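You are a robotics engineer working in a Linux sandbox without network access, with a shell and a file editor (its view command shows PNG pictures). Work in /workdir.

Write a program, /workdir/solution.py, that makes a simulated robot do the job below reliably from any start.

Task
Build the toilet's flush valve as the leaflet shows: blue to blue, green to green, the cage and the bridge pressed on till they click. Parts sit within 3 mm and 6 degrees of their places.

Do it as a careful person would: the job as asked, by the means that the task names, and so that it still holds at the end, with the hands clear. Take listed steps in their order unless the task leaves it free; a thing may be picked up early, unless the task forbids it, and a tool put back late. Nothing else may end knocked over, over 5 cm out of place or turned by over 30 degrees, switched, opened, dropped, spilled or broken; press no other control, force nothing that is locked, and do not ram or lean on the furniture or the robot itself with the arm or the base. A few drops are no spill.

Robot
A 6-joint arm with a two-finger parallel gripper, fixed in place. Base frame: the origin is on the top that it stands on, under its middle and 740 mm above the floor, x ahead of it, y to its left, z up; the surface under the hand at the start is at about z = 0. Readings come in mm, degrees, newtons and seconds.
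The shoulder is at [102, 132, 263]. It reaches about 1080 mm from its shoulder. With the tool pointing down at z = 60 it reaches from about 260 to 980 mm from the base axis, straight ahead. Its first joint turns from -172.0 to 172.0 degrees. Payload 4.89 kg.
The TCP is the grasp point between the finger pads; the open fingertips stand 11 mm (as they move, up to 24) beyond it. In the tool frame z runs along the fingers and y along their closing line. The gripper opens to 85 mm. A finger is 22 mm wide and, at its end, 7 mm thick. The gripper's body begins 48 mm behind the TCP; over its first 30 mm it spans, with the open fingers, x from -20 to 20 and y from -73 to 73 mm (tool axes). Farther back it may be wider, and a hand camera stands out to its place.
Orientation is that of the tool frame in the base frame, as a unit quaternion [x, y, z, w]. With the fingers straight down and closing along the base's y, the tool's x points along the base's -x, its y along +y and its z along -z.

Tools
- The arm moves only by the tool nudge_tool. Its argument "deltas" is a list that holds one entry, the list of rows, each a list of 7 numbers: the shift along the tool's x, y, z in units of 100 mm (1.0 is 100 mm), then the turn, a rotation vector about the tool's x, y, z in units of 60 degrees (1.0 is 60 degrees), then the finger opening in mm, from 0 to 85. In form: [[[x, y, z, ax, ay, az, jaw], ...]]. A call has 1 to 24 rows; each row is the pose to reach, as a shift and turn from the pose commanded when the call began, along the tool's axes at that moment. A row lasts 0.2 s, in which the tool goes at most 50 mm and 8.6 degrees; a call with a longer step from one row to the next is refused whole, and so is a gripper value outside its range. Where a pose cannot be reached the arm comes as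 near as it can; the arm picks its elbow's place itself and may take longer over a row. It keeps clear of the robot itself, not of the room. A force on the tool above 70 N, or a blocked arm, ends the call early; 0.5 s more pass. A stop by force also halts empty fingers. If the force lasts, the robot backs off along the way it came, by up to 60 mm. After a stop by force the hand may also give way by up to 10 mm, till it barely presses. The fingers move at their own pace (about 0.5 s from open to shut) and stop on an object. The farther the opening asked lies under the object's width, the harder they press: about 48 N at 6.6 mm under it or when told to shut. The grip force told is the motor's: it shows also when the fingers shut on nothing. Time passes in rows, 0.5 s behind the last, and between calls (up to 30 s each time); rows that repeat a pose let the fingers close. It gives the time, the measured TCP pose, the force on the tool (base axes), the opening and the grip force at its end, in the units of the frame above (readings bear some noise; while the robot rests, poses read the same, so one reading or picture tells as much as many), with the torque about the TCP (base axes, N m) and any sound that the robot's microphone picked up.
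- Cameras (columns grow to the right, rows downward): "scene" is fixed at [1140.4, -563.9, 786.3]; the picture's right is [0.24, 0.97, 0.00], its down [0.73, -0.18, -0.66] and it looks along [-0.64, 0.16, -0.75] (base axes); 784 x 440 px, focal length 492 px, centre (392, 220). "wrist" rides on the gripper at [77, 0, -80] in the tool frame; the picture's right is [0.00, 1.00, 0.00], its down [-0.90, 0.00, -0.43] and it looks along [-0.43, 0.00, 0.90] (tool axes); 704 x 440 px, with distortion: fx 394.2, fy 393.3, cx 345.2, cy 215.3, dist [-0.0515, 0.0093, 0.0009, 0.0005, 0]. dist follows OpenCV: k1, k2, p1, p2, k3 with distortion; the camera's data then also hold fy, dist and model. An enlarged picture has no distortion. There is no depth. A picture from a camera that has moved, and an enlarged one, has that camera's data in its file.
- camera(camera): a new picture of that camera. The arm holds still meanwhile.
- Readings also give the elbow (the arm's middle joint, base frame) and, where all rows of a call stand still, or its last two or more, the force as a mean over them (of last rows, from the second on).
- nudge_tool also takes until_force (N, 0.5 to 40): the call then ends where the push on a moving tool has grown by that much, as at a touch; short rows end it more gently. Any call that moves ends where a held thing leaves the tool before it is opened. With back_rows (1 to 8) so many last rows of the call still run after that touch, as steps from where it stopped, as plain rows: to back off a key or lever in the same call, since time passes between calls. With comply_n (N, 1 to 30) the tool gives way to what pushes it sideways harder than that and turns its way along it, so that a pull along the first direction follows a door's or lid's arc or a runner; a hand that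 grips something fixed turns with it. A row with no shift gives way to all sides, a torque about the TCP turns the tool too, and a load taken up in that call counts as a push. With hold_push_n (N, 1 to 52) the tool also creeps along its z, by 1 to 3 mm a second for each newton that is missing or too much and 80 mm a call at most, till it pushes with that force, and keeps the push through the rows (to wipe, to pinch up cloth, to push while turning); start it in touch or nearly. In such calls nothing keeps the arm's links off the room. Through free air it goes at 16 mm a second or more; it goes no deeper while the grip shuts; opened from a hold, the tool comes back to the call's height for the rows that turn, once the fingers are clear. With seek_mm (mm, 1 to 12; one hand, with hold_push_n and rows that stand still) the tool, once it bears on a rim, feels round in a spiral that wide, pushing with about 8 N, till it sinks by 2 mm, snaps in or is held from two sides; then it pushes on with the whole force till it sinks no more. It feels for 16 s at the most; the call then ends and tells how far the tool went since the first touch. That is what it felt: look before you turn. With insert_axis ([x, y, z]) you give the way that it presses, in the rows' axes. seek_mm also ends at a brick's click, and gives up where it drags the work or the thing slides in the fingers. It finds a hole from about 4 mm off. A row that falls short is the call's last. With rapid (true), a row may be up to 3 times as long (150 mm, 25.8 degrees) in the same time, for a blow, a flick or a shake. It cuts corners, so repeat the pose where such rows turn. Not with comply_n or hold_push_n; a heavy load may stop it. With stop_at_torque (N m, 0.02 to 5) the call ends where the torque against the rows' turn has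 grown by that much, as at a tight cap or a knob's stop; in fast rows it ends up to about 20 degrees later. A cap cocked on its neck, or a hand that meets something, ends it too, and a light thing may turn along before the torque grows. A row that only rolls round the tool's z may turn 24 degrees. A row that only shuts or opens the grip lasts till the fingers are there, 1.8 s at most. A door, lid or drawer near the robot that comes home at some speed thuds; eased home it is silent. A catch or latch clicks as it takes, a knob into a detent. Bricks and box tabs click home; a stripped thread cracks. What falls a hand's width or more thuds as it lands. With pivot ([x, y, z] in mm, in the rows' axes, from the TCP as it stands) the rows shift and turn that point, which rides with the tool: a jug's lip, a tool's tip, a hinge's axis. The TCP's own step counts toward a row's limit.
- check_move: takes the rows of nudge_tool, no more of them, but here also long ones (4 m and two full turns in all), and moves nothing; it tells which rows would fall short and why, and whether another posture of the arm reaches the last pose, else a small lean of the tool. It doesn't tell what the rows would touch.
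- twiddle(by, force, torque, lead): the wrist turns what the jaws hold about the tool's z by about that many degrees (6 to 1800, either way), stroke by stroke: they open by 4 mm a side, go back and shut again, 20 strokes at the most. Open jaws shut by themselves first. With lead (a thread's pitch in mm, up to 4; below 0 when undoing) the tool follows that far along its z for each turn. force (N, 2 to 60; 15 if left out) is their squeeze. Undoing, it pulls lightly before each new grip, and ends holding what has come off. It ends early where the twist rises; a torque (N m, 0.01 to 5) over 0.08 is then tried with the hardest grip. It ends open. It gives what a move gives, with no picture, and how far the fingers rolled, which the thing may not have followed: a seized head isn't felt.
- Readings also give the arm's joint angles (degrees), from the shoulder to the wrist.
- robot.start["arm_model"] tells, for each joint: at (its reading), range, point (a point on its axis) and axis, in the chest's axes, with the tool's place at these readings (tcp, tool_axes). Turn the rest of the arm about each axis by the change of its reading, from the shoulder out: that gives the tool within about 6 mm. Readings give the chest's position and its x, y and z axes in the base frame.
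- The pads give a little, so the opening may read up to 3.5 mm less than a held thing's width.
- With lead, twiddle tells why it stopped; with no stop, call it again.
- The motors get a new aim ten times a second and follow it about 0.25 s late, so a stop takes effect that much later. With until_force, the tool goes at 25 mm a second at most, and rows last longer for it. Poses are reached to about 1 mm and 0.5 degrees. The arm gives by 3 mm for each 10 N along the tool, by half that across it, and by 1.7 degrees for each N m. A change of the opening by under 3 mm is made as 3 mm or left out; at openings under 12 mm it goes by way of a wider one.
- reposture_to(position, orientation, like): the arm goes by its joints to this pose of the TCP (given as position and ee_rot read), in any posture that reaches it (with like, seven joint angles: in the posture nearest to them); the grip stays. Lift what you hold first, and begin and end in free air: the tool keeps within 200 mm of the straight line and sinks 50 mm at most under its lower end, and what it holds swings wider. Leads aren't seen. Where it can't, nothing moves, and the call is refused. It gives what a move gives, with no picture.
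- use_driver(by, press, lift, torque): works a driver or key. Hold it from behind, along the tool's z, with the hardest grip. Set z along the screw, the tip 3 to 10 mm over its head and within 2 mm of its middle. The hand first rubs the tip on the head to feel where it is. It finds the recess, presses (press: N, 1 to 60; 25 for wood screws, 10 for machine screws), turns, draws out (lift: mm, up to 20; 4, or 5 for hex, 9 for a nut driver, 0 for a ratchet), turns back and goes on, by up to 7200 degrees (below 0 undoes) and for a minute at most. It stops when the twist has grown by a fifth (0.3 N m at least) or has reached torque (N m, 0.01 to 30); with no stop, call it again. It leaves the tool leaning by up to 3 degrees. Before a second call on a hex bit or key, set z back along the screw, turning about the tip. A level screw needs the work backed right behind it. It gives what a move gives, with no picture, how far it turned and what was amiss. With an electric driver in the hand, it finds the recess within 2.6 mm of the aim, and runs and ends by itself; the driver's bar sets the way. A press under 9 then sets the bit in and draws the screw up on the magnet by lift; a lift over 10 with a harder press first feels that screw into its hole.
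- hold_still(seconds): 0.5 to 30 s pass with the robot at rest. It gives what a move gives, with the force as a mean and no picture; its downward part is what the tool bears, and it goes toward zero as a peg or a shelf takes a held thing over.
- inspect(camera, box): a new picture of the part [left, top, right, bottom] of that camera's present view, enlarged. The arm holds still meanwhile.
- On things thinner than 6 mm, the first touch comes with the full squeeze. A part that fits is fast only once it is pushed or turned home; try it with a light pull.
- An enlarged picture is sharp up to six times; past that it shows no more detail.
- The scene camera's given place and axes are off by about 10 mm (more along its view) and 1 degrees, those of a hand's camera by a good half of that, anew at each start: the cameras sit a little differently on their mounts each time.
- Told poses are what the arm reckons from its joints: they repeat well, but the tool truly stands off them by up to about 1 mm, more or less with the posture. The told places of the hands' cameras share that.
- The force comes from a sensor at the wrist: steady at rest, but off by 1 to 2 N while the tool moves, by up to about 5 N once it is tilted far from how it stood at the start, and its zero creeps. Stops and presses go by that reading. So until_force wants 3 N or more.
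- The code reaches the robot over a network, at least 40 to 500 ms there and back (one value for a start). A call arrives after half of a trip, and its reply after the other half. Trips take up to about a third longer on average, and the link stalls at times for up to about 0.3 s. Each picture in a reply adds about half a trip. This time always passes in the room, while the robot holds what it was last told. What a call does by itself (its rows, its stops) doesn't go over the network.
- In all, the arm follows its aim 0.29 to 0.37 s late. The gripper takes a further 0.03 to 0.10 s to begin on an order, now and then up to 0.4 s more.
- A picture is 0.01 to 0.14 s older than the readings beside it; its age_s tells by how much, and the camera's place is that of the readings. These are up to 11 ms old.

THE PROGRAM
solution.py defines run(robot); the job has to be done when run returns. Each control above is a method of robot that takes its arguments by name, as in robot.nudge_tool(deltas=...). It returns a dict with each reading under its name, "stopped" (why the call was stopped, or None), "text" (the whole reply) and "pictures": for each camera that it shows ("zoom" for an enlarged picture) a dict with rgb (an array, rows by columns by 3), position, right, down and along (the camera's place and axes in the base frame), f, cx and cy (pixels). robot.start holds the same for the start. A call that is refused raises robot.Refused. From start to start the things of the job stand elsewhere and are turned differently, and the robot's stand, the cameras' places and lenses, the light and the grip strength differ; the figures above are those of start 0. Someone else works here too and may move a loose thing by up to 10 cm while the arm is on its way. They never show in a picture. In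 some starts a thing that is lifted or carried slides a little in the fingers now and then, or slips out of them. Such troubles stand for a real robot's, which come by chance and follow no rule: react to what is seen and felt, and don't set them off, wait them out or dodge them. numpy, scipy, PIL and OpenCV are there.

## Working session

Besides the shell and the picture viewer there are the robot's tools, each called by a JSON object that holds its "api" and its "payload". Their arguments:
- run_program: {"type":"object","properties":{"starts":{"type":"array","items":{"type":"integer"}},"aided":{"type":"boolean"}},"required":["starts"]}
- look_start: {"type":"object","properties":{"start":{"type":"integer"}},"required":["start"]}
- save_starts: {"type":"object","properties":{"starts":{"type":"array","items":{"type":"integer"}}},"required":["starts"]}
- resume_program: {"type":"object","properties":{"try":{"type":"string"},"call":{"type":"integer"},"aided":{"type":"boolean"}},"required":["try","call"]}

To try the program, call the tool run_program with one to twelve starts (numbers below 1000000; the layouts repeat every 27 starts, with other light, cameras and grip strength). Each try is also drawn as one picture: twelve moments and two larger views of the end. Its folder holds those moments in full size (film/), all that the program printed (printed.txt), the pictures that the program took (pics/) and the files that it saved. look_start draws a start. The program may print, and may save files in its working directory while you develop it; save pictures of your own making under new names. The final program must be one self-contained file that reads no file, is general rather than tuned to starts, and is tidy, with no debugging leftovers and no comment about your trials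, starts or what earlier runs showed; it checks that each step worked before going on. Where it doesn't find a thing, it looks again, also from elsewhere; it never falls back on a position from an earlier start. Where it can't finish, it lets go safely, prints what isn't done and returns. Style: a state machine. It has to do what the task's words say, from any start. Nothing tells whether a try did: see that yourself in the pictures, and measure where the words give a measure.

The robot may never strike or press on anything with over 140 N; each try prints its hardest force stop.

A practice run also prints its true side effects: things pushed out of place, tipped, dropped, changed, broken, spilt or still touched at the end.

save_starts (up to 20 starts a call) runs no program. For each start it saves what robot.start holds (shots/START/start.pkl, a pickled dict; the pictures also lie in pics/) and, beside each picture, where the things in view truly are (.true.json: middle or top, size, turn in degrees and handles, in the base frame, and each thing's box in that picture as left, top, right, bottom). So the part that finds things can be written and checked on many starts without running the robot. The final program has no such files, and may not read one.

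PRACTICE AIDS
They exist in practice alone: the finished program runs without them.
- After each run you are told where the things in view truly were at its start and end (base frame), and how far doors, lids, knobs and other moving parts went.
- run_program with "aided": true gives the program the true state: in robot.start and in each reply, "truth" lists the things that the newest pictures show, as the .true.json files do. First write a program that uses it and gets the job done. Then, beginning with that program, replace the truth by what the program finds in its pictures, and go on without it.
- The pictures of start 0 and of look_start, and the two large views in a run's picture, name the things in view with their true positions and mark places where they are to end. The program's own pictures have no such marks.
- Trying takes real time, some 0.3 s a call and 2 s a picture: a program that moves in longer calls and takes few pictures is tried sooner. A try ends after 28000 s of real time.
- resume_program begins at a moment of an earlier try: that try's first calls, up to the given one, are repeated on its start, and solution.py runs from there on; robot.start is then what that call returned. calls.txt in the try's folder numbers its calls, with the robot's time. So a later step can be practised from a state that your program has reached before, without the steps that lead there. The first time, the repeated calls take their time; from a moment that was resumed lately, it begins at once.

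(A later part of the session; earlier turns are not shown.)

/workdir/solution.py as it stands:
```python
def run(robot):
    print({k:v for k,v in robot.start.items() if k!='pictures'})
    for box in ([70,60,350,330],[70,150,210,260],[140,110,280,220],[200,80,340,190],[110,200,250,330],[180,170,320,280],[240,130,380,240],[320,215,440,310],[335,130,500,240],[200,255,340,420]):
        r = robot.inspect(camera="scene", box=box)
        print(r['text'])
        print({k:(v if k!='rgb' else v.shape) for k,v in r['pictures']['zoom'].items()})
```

View /workdir/tmp/scenes0.png

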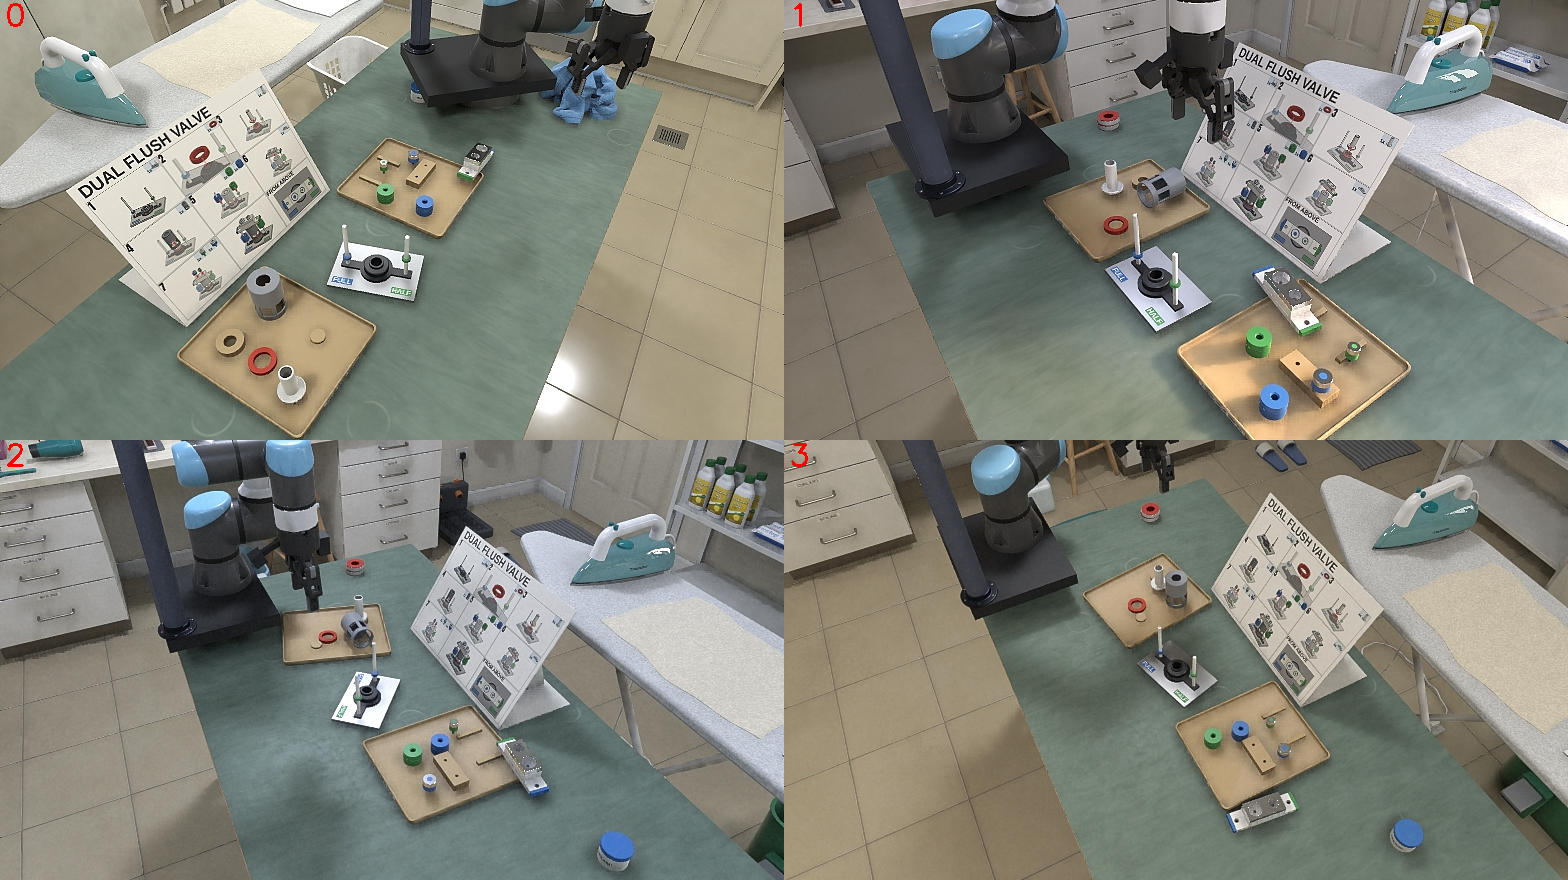

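```bash
cd /workdir; cat > tmp/m.py <<'EOF'
import cv2, numpy as np, json, pickle
for s in range(0,20):
    t=json.load(open(f'shots/{s}/pics/000_scene.true.json'))
    st=pickle.load(open(f'shots/{s}/start.pkl','rb'))
    print('---',s, st['position'], st['ee_rot'], st['joint angles'], st['pictures']['scene']['position'], st['pictures']['scene']['f'], st['pictures']['wrist']['f'])
    if s<9: continue
    for x in t['things']:
        if 'size' in x: print('  ',x['name'],x['centre'],x['yaw'],x['tilt'],x['foot_top_z'])
        else: print('  ',x)
ims=[cv2.imread(f'runs/002_start0/pics/00{k}_zoom.png') for k in range(2,8)]
cv2.imwrite('tmp/leaf.png',np.vstack([np.hstack(ims[0:2]),np.hstack(ims[2:4]),np.hstack(ims[4:6])]))
EOF
python3 tmp/m.py
```

```text
--- 0 [447.5, 18.1, 279.7] [0.001, 1.0, 0.0, 0.0] [-17.6, -13.1, 0.0, 126.4, 113.4, 90.0, -17.5] [1140.4 -563.9  786.3] 491.7 394.2
--- 1 [247.9, -507.6, 272.7] [0.0, 1.0, 0.001, 0.0] [-84.0, 9.5, 0.0, 105.8, 115.2, 90.0, -84.0] [ -200.9 -1099.2   672.6] 540.3 394.2
--- 2 [148.2, -474.1, 301.2] [0.0, 1.0, -0.001, -0.003] [-95.5, -0.1, 0.0, 111.8, 111.9, 90.3, -95.5] [ -136.3 -1460.2   920.6] 604.4 394.2
--- 3 [369.4, -238.2, 329.2] [-0.001, 1.0, 0.0, 0.0] [-57.7, -15.2, 0.0, 120.3, 105.0, 90.0, -57.7] [  -98.  -1255.7  1130.6] 583.9 394.2
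--- 4 [571.1, -69.0, 350.7] [0.0, 1.0, 0.0, 0.0] [-22.8, 2.4, 0.0, 101.7, 104.0, 90.0, -22.8] [1347.3 -573.1 1082.2] 604.4 394.2
--- 5 [476.1, -370.2, 300.8] [0.0, 1.0, 0.0, 0.001] [-55.6, 10.0, 0.0, 100.8, 110.8, 90.0, -55.6] [ -167.5 -1318.7  1062.5] 604.4 394.2
--- 6 [423.6, -320.9, 255.3] [0.0, 1.0, 0.001, -0.001] [-57.5, 3.2, 0.0, 115.8, 118.9, 90.0, -57.4] [ -101.6 -1253.9  1145. ] 604.4 394.2
--- 7 [271.5, -518.0, 259.3] [0.0, 1.0, 0.0, 0.0] [-81.7, 12.6, 0.0, 104.1, 116.7, 90.0, -81.6] [ -325.5 -1352.9   860.1] 604.4 394.2
--- 8 [462.3, -156.3, 264.3] [0.0, 1.0, 0.0, 0.0] [-39.3, -5.1, 0.0, 122.5, 117.4, 90.0, -39.3] [1319.   375.4  603.4] 559.9 394.2
--- 9 [182.7, -474.8, 333.0] [0.001, 1.0, -0.002, 0.0] [-91.3, -0.5, 0.0, 107.4, 107.0, 90.0, -91.3] [    1.4 -1198.8   650.5] 568.3 394.2
   flush valve base [334.0, -546.0, 63.0] 147.0 0 [0.0, 126.0]
   valve seal [256.0, -306.0, 9.0] -61.0 0 [4.0, 13.0]
   overflow tube [350.0, -267.0, 42.0] -142.0 2 [3.0, 81.0]
   blue float [361.0, -782.0, 18.0] -179.0 0 [4.0, 32.0]
   green float [389.0, -855.0, 18.0] 138.0 0 [4.0, 32.0]
   large flush button [247.0, -749.0, 22.0] -15.0 0 [4.0, 39.0]
   small flush button [271.0, -802.0, 22.0] -108.0 0 [4.0, 39.0]
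   valve cage [363.0, -368.0, 33.0] -38.0 90 [4.0, 61.0]
   button bridge [319.0, -698.0, 22.0] 0.0 0 [4.0, 40.0]
   valve body tray [325.0, -315.0, 9.0] -90.0 0 [0.0, 18.0]
--- 10 [-162.3, -758.7, 342.3] [-0.001, 1.0, 0.0, 0.0] [-116.1, 42.5, 0.0, 46.4, 88.9, 90.0, -116.1] [ -207.6 -1174.3   672.6] 604.4 394.2
   flush valve base [228.0, -453.0, 63.0] 14.0 0 [0.0, 126.0]
   valve seal [213.0, -220.0, 9.0] -8.0 0 [4.0, 13.0]
   overflow tube [333.0, -195.0, 43.0] -101.0 0 [5.0, 81.0]
   blue float [200.0, -725.0, 18.0] -90.0 0 [4.0, 32.0]
   green float [202.0, -668.0, 18.0] 14.0 0 [4.0, 32.0]
   large flush button [326.0, -654.0, 22.0] -96.0 0 [4.0, 39.0]
   small flush button [341.0, -698.0, 22.0] 22.0 0 [4.0, 39.0]
   valve cage [316.0, -267.0, 33.0] 84.0 90 [4.0, 61.0]
   button bridge [405.0, -773.0, 32.0] 155.0 2 [12.0, 52.0]
--- 11 [79.3, -557.6, 336.5] [0.0, 1.0, -0.001, 0.0] [-102.0, 8.6, 0.0, 96.9, 105.6, 90.0, -102.0] [  -63.  -1312.3   626.2] 532.3 394.2
   flush valve base [268.0, -539.0, 63.0] 15.0 0 [0.0, 126.0]
   valve seal [219.0, -270.0, 9.0] -35.0 0 [4.0, 13.0]
   overflow tube [311.0, -273.0, 43.0] -106.0 0 [5.0, 81.0]
   blue float [288.0, -717.0, 18.0] -83.0 0 [4.0, 32.0]
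   green float [197.0, -717.0, 18.0] 170.0 0 [4.0, 32.0]
   large flush button [334.0, -813.0, 22.0] -71.0 0 [4.0, 39.0]
   small flush button [339.0, -767.0, 22.0] 51.0 0 [4.0, 39.0]
   valve cage [285.0, -381.0, 33.0] -27.0 90 [4.0, 61.0]
   button bridge [287.0, -938.0, 24.0] 165.0 24 [0.0, 48.0]
--- 12 [234.8, -418.2, 309.4] [0.0, 1.0, 0.0, 0.0] [-84.5, -4.7, 0.0, 114.9, 110.2, 90.0, -84.5] [ -371.  -1356.    887.4] 604.4 394.2
   flush valve base [320.0, -551.0, 63.0] -152.0 0 [0.0, 126.0]
   valve seal [284.0, -270.0, 9.0] 86.0 0 [4.0, 13.0]
   overflow tube [389.0, -276.0, 43.0] -94.0 0 [5.0, 81.0]
   blue float [250.0, -825.0, 18.0] -90.0 0 [4.0, 32.0]
   green float [250.0, -745.0, 18.0] -90.0 0 [4.0, 32.0]
   large flush button [348.0, -743.0, 22.0] -93.0 0 [4.0, 39.0]
   small flush button [377.0, -809.0, 22.0] -66.0 0 [4.0, 39.0]
   valve cage [335.0, -366.0, 33.0] -50.0 90 [4.0, 61.0]
   button bridge [326.0, -921.0, 27.0] 14.0 15 [0.0, 54.0]
   valve body tray [317.0, -317.0, 9.0] -94.0 0 [0.0, 18.0]
   flush valve leaflet [586.0, -556.0, 133.0] -90.0 0 [0.0, 265.0]
--- 13 [523.8, -184.3, 311.6] [0.0, 1.0, 0.0, 0.0] [-37.3, 1.7, 0.0, 108.3, 109.9, 90.0, -37.3] [   7.4 -584.3  914.2] 513.1 394.2
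   flush valve base [427.0, -353.0, 63.0] 85.0 0 [0.0, 126.0]
   valve seal [249.0, -306.0, 9.0] -82.0 0 [4.0, 13.0]
   overflow tube [147.0, -337.0, 42.0] 136.0 0 [4.0, 80.0]
   blue float [725.0, -350.0, 18.0] 0.0 0 [4.0, 32.0]
   green float [645.0, -350.0, 18.0] 0.0 0 [4.0, 32.0]
   large flush button [750.0, -194.0, 22.0] 163.0 180 [4.0, 39.0]
   small flush button [642.0, -288.0, 22.0] -129.0 0 [4.0, 39.0]
   valve cage [222.0, -240.0, 47.0] 9.0 0 [4.0, 90.0]
   button bridge [838.0, -213.0, 18.0] -82.0 0 [0.0, 36.0]
   flush valve leaflet [450.0, -30.0, 133.0] 0.0 0 [0.0, 265.0]
   valve top tray [685.0, -275.0, 11.0] 0.0 0 [0.0, 21.0]
--- 14 [547.3, -226.6, 259.5] [0.0, 1.0, -0.001, 0.001] [-39.4, 9.8, 0.0, 107.7, 117.5, 90.0, -39.4] [ -157.  -1216.   1116.9] 604.4 394.2
   flush valve base [241.0, -554.0, 63.0] 37.0 0 [0.0, 126.0]
   valve seal [303.0, -253.0, 9.0] -7.0 0 [4.0, 13.0]
   overflow tube [379.0, -266.0, 43.0] -90.0 0 [5.0, 81.0]
   blue float [247.0, -775.0, 18.0] 96.0 0 [4.0, 32.0]
   green float [331.0, -741.0, 18.0] -89.0 0 [4.0, 32.0]
   large flush button [307.0, -846.0, 26.0] -89.0 0 [8.0, 43.0]
   small flush button [264.0, -720.0, 22.0] -114.0 0 [4.0, 39.0]
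   valve cage [332.0, -373.0, 33.0] 102.0 90 [4.0, 61.0]
   button bridge [180.0, -845.0, 32.0] 167.0 0 [14.0, 50.0]
   flush valve leaflet [576.0, -452.0, 133.0] -93.0 0 [0.0, 265.0]
   thread tape reel [462.0, 7.0, 23.0] -90.0 0 [15.0, 30.0]
   thread tape reel [460.0, 10.0, 8.0] -90.0 0 [0.0, 15.0]
   valve body tray [309.0, -311.0, 9.0] -90.0 0 [0.0, 18.0]
--- 15 [221.4, -602.5, 314.8] [0.0, 1.0, 0.0, 0.0] [-87.4, 18.2, 0.0, 88.1, 106.3, 90.0, -87.4] [  -65.4 -1219.3   735.4] 527.1 394.2
   flush valve base [234.0, -552.0, 63.0] 122.0 0 [0.0, 126.0]
   valve seal [201.0, -359.0, 9.0] -90.0 0 [4.0, 13.0]
   overflow tube [211.0, -275.0, 42.0] -104.0 0 [4.0, 80.0]
   blue float [275.0, -729.0, 18.0] 129.0 0 [4.0, 32.0]
   green float [198.0, -780.0, 18.0] 65.0 0 [4.0, 32.0]
   large flush button [255.0, -854.0, 26.0] -88.0 0 [8.0, 43.0]
   small flush button [211.0, -730.0, 22.0] -28.0 0 [4.0, 39.0]
   valve cage [280.0, -353.0, 33.0] 133.0 90 [4.0, 61.0]
   button bridge [312.0, -903.0, 32.0] 89.0 2 [12.0, 52.0]
   valve top tray [259.0, -794.0, 11.0] -88.0 0 [0.0, 21.0]
   flush valve leaflet [524.0, -537.0, 133.0] -93.0 0 [0.0, 265.0]
   valve body tray [251.0, -315.0, 9.0] -90.0 0 [0.0, 18.0]
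--- 16 [-280.6, -723.3, 434.0] [0.0, 1.0, 0.0, 0.0] [-124.9, 48.7, 0.0, 21.6, 70.3, 90.0, -124.8] [ -174.2 -1222.1   697.2] 604.4 394.2
   flush valve base [235.0, -500.0, 63.0] -90.0 0 [0.0, 126.0]
   valve seal [217.0, -265.0, 9.0] 81.0 0 [4.0, 13.0]
   overflow tube [295.0, -198.0, 42.0] 145.0 0 [4.0, 80.0]
   blue float [200.0, -775.0, 18.0] -90.0 0 [4.0, 32.0]
   green float [209.0, -722.0, 18.0] 179.0 0 [4.0, 32.0]
   large flush button [294.0, -675.0, 22.0] 121.0 0 [4.0, 39.0]
   small flush button [305.0, -759.0, 22.0] -124.0 0 [4.0, 39.0]
   valve cage [355.0, -333.0, 33.0] -179.0 90 [4.0, 61.0]
   button bridge [96.0, -616.0, 19.0] -90.0 90 [0.0, 38.0]
--- 17 [244.6, -581.9, 316.0] [0.0, 1.0, 0.0, 0.0] [-85.1, 16.4, 0.0, 90.3, 106.8, 90.0, -85.1] [-179.6 -975.8  744.3] 565.9 394.2
   flush valve base [265.0, -535.0, 63.0] 17.0 0 [0.0, 126.0]
   valve seal [271.0, -273.0, 9.0] 107.0 0 [4.0, 13.0]
   overflow tube [395.0, -270.0, 43.0] -90.0 0 [5.0, 81.0]
   blue float [250.0, -825.0, 18.0] -90.0 0 [4.0, 32.0]
   green float [250.0, -745.0, 18.0] -90.0 0 [4.0, 32.0]
   large flush button [310.0, -760.0, 22.0] 89.0 0 [4.0, 39.0]
   small flush button [356.0, -783.0, 22.0] -89.0 0 [4.0, 39.0]
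   valve cage [346.0, -380.0, 33.0] -63.0 90 [4.0, 61.0]
   button bridge [376.0, -693.0, 29.0] 19.0 10 [4.0, 54.0]
   valve top tray [325.0, -785.0, 11.0] -90.0 0 [0.0, 21.0]
   flush valve leaflet [580.0, -659.0, 133.0] -89.0 0 [0.0, 265.0]
   valve body tray [325.0, -315.0, 9.0] -90.0 0 [0.0, 18.0]
--- 18 [378.0, -311.3, 292.9] [0.0, 1.0, 0.0, 0.0] [-61.9, -5.0, 0.0, 117.8, 112.7, 90.0, -61.9] [  -61.2 -1216.5  1120.3] 604.4 394.2
   flush valve base [236.0, -545.0, 63.0] -92.0 0 [0.0, 126.0]
   valve seal [278.0, -267.0, 9.0] 88.0 0 [4.0, 13.0]
   overflow tube [387.0, -266.0, 42.0] -63.0 3 [3.0, 82.0]
   blue float [250.0, -825.0, 18.0] -90.0 0 [4.0, 32.0]
   green float [250.0, -745.0, 18.0] -90.0 0 [4.0, 32.0]
   large flush button [392.0, -847.0, 22.0] 80.0 0 [4.0, 39.0]
   small flush button [292.0, -717.0, 22.0] 178.0 0 [4.0, 39.0]
   valve cage [277.0, -197.0, 32.0] 170.0 90 [1.0, 64.0]
   button bridge [414.0, -641.0, 28.0] 80.0 8 [0.0, 56.0]
   valve body tray [308.0, -263.0, 9.0] -98.0 0 [0.0, 18.0]
   flush valve leaflet [575.0, -564.0, 133.0] -90.0 0 [0.0, 265.0]
   thread tape reel [462.0, 7.0, 23.0] -90.0 0 [15.0, 30.0]
   thread tape reel [460.0, 10.0, 8.0] -90.0 0 [0.0, 15.0]
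--- 19 [23.5, -626.6, 347.6] [0.0, 1.0, -0.001, 0.0] [-105.7, 17.6, 0.0, 83.9, 101.6, 90.0, -105.7] [  -20.5 -1201.6   760. ] 501.3 394.2
   flush valve base [302.0, -537.0, 63.0] 148.0 0 [0.0, 126.0]
   valve seal [248.0, -335.0, 9.0] 19.0 0 [4.0, 13.0]
   overflow tube [320.0, -246.0, 43.0] -99.0 0 [5.0, 81.0]
   blue float [325.0, -724.0, 18.0] 20.0 0 [4.0, 32.0]
   green float [247.0, -756.0, 18.0] 13.0 0 [4.0, 32.0]
   large flush button [297.0, -835.0, 26.0] -95.0 0 [8.0, 43.0]
   small flush button [351.0, -838.0, 22.0] -144.0 0 [4.0, 39.0]
   valve cage [239.0, -243.0, 33.0] 22.0 90 [4.0, 61.0]
   button bridge [349.0, -939.0, 18.0] 177.0 0 [0.0, 36.0]
```

View /workdir/tmp/leaf.png

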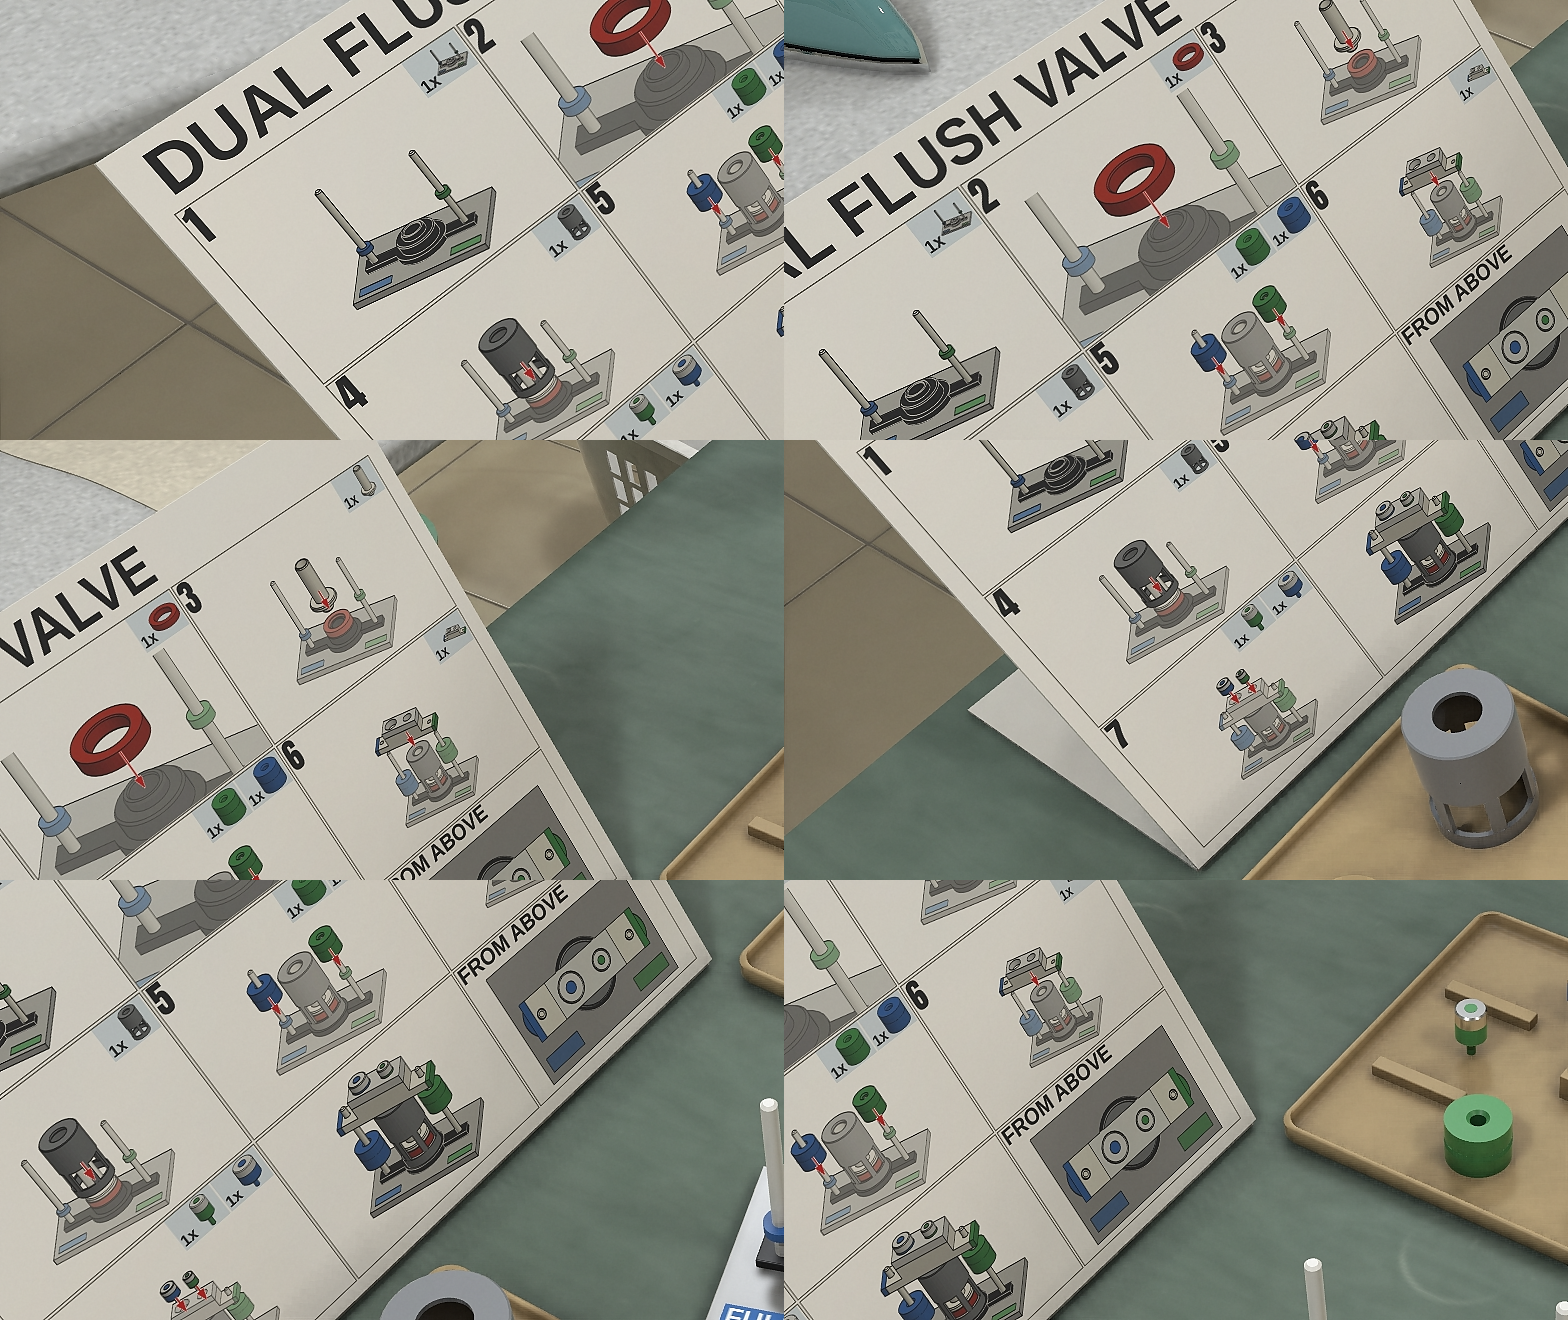

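View /workdir/tmp/scenes4.png

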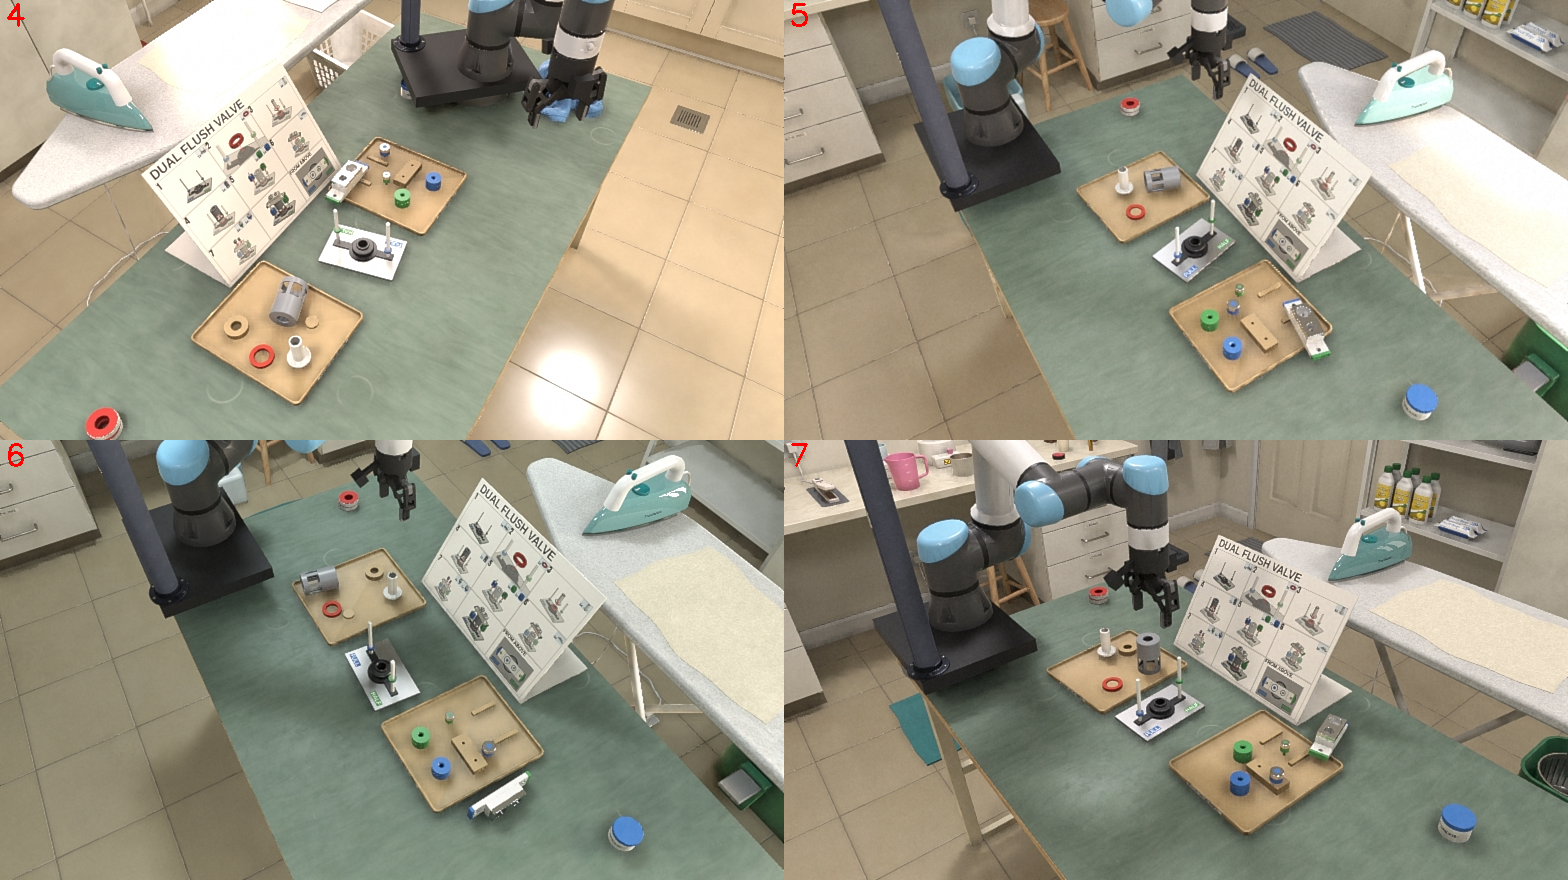

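View /workdir/tmp/scenes8.png

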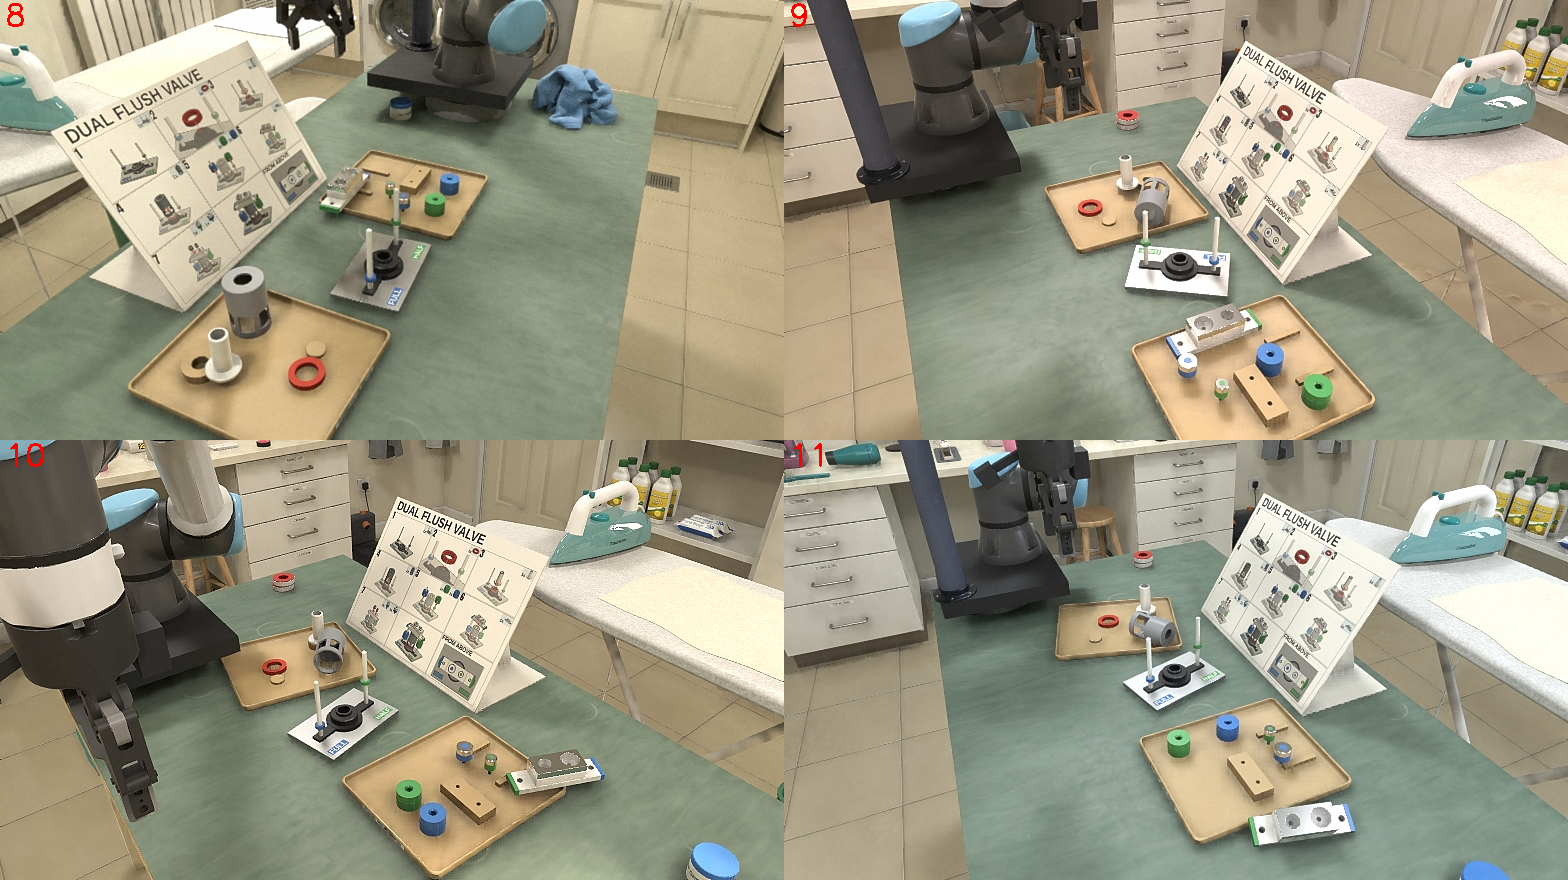

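View /workdir/tmp/scenes12.png

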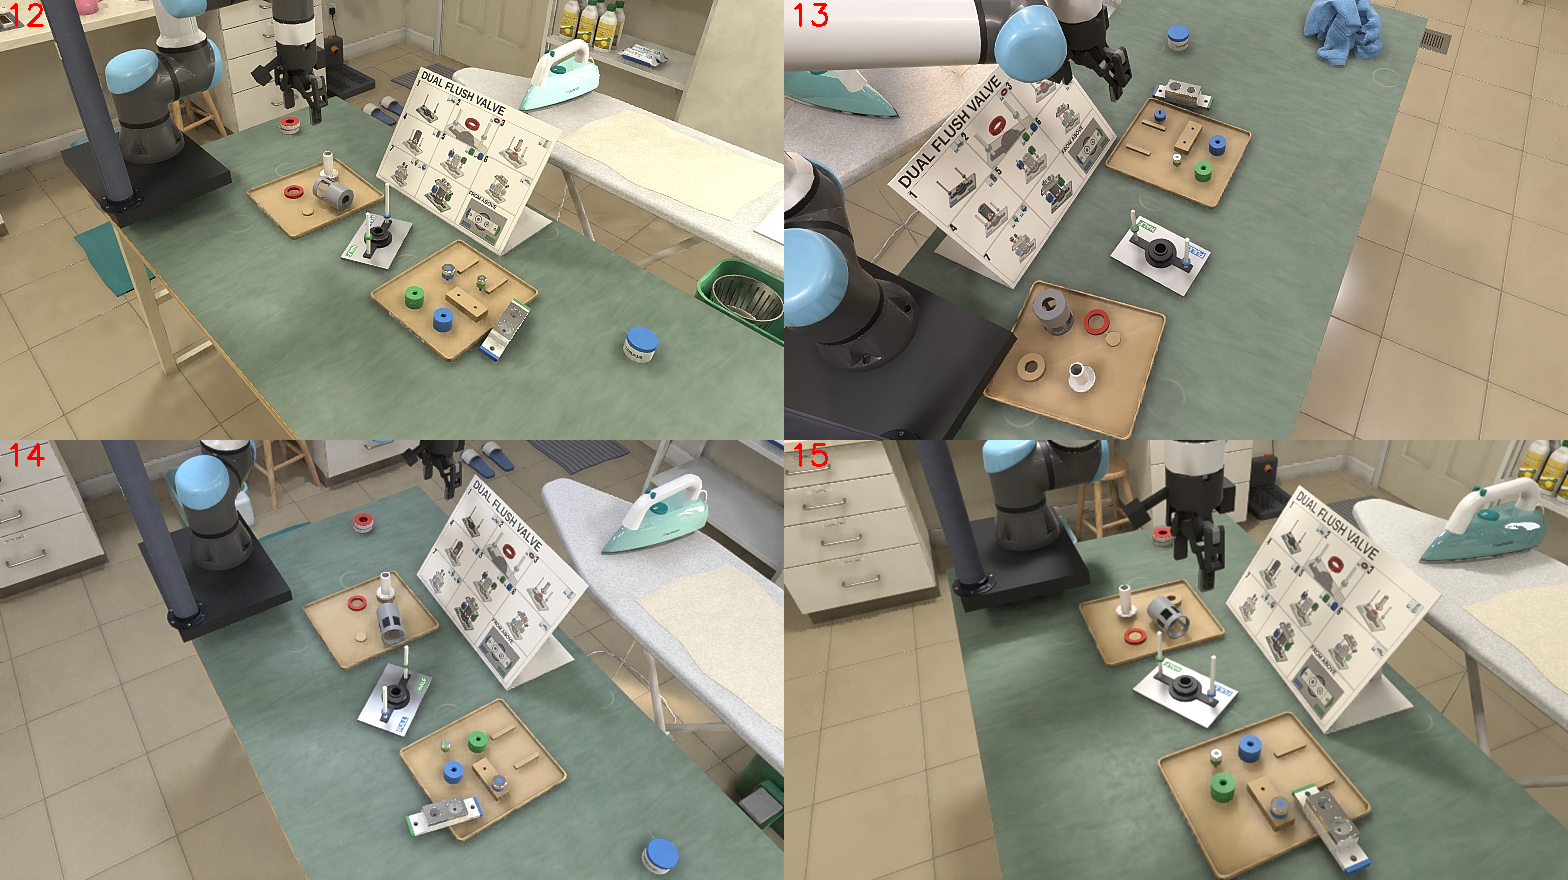

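View /workdir/tmp/scenes16.png

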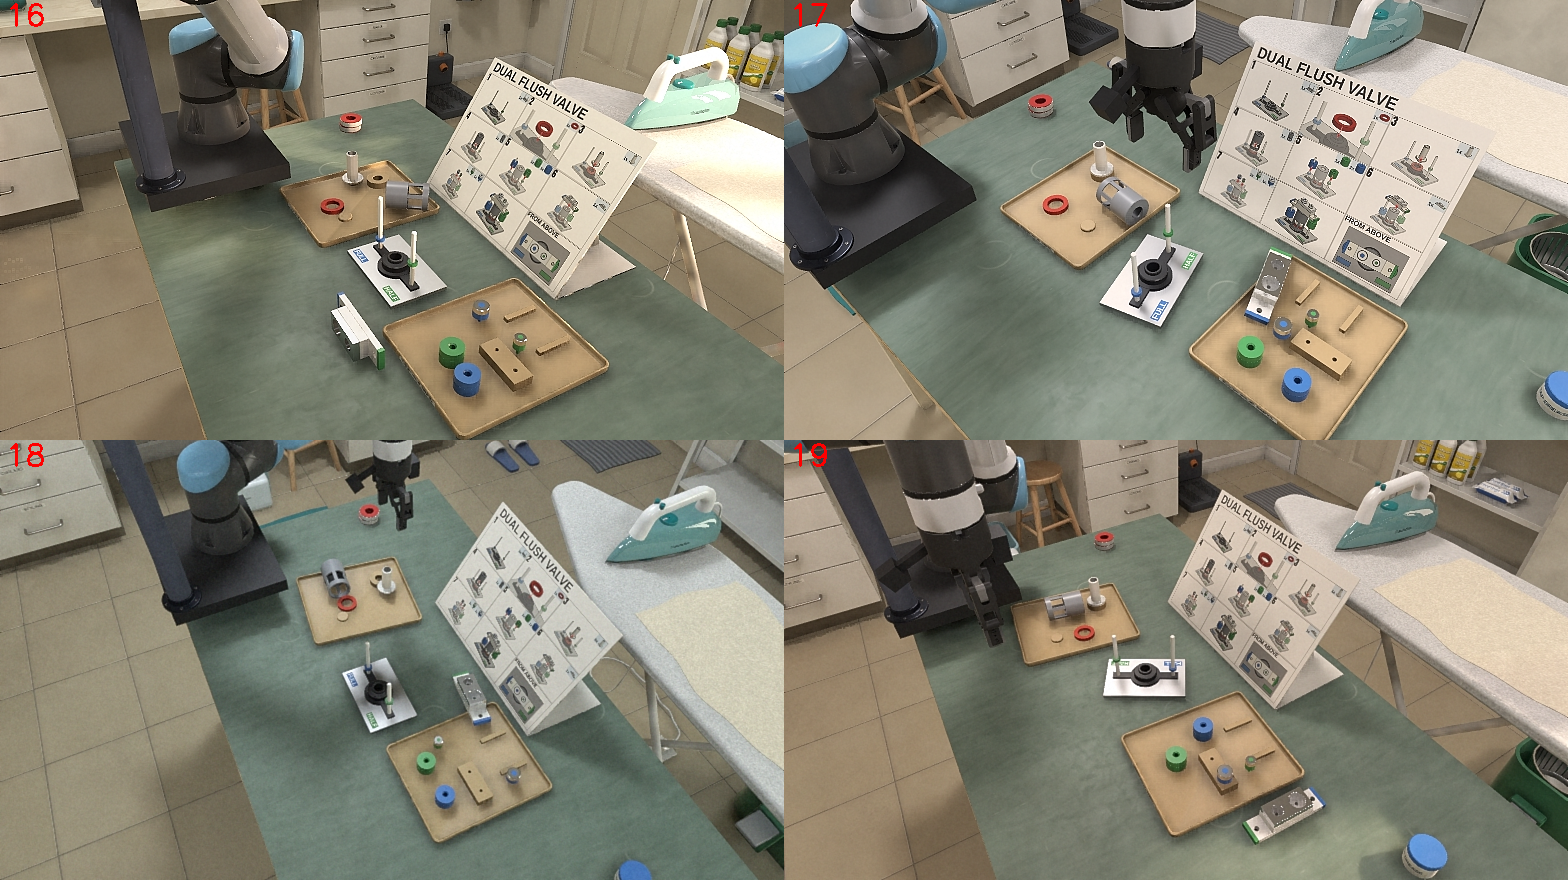

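View /workdir/runs/002_start0/film.png

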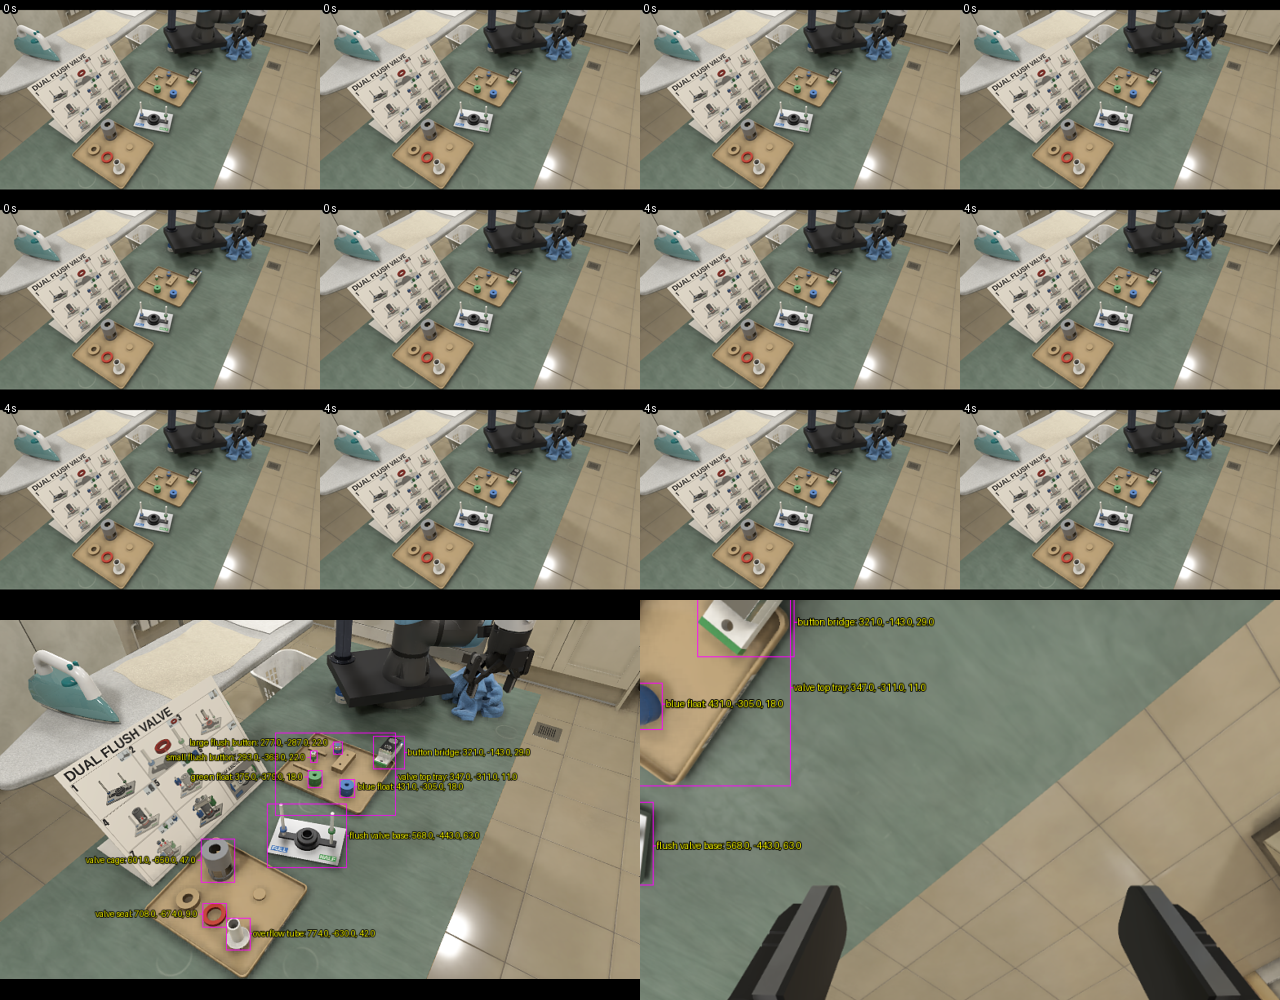

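```bash
cd /workdir; mkdir -p dev; cat > dev/x0.py <<'EOF'
import numpy as np, cv2, pickle, time
from scipy.spatial.transform import Rotation as Rot
np.set_printoptions(precision=2, suppress=True, linewidth=200)
def unit(v):
    v=np.asarray(v,float); return v/np.linalg.norm(v)
def down(yaw):
    """tool pointing down, its x along heading yaw (deg)"""
    c,s=np.cos(np.radians(yaw)),np.sin(np.radians(yaw))
    x=np.array([c,s,0]);z=np.array([0,0,-1.]);return np.column_stack([x,np.cross(z,x),z])
def roty(a): return Rot.from_euler('y',a,degrees=True).as_matrix()
class X:
    def __init__(s,robot):
        s.r=robot; s.last=robot.start; s.sync(); s.jaw=85; s.log=[]
    def meas(s): return np.array(s.last['position'],float),Rot.from_quat(s.last['ee_rot']).as_matrix()
    def sync(s): s.p,s.R=s.meas()
    def go(s,p=None,R=None,jaw=None,step=45,astep=8,hold=0,verbose=True,**kw):
        p=s.p if p is None else np.asarray(p,float); R=s.R if R is None else R
        if jaw is not None: s.jaw=jaw
        rv=Rot.from_matrix(s.R.T@R).as_rotvec()
        n=max(1,int(np.ceil(max(np.linalg.norm(p-s.p)/step,np.degrees(np.linalg.norm(rv))/astep))))
        way=[(s.p+(p-s.p)*k/n,s.R@Rot.from_rotvec(rv*k/n).as_matrix()) for k in range(1,n+1)]+[(p,R)]*hold
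        while way:
            part,way=way[:20],way[20:]
            rows=[[*(s.R.T@(q-s.p)/100),*(np.degrees(Rot.from_matrix(s.R.T@Q).as_rotvec())/60),s.jaw] for q,Q in part]
            s.last=s.r.nudge_tool(deltas=[[list(map(float,r)) for r in rows]],**kw)
            s.p,s.R=part[-1]
            mp,mR=s.meas()
            if verbose: print('go t',s.last['time_s'],'cmd',s.p,'err',mp-s.p,np.degrees(Rot.from_matrix(mR@s.R.T).as_rotvec()),'F',s.last['ft_force'],'w',s.last['grip_width'],s.last['grip_force'],'stop',s.last['stopped'],list(s.last.get('pictures',{})))
            if s.last['stopped']:
                print(s.last['text']); s.sync(); break
        return s.last
    def pic(s,name,box=None,cam='wrist'):
        r=s.r.camera(camera=cam) if box is None else s.r.inspect(camera=cam,box=[int(b) for b in box])
        P=dict(r['pictures'][cam if box is None else 'zoom'])
        P['tcp']=s.meas(); P['name']=name; P['truth']=r.get('truth'); P['joints']=s.last['joint angles']; P['grip']=s.last['grip_width']
        s.log.append(P); return P
    def save(s,fn='log.pkl'): pickle.dump(s.log,open(fn,'wb'))
    def view(s,target,yaw,tilt,dist):
        """camera looks at target from heading yaw; tilt: tool lean toward the camera's side"""
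        R=down(yaw)@roty(-tilt)
        c=np.array([77,0,-80.]);al=np.array([-0.4292,0,0.9032])
        return np.asarray(target)-R@(c+al*dist),R
def truth(d,name):
    return [t for t in d['truth'] if t['name']==name][0]
EOF
cat dev/x0.py > solution.py; cat >> solution.py <<'EOF'
def run(robot):
    x=X(robot)
    T={t['name']:t for t in robot.start['truth']}
    b=np.array(T['flush valve base']['centre']); b[2]=50
    x.go(p=[450,-200,330])
    print(x.last['text'])
    k=0
    for yaw,tilt,dist in [(180,0,300),(153,0,260),(153,-25,260),(153,30,260),(90,0,260),(63,25,260),(0,0,260),(-27,0,260),(-27,35,260),(63,0,330),(180,-20,330),(220,0,260)]:
        p,R=x.view(b,yaw,tilt,dist)
        x.go(p=[x.p[0],x.p[1],max(x.p[2],260)],verbose=False)
        if yaw==220: x.go(R=down(200),verbose=False)
        x.go(p=[p[0],p[1],max(p[2],260)],R=R,verbose=False)
        x.go(p=p,R=R)
        print(x.last['joint angles'])
        x.pic(f'base{k}'); x.pic(f'base{k}z',[176,110,528,330]); k+=1
    x.go(p=[x.p[0],x.p[1],300])
    x.save()
EOF
```

```text
(no output)
```

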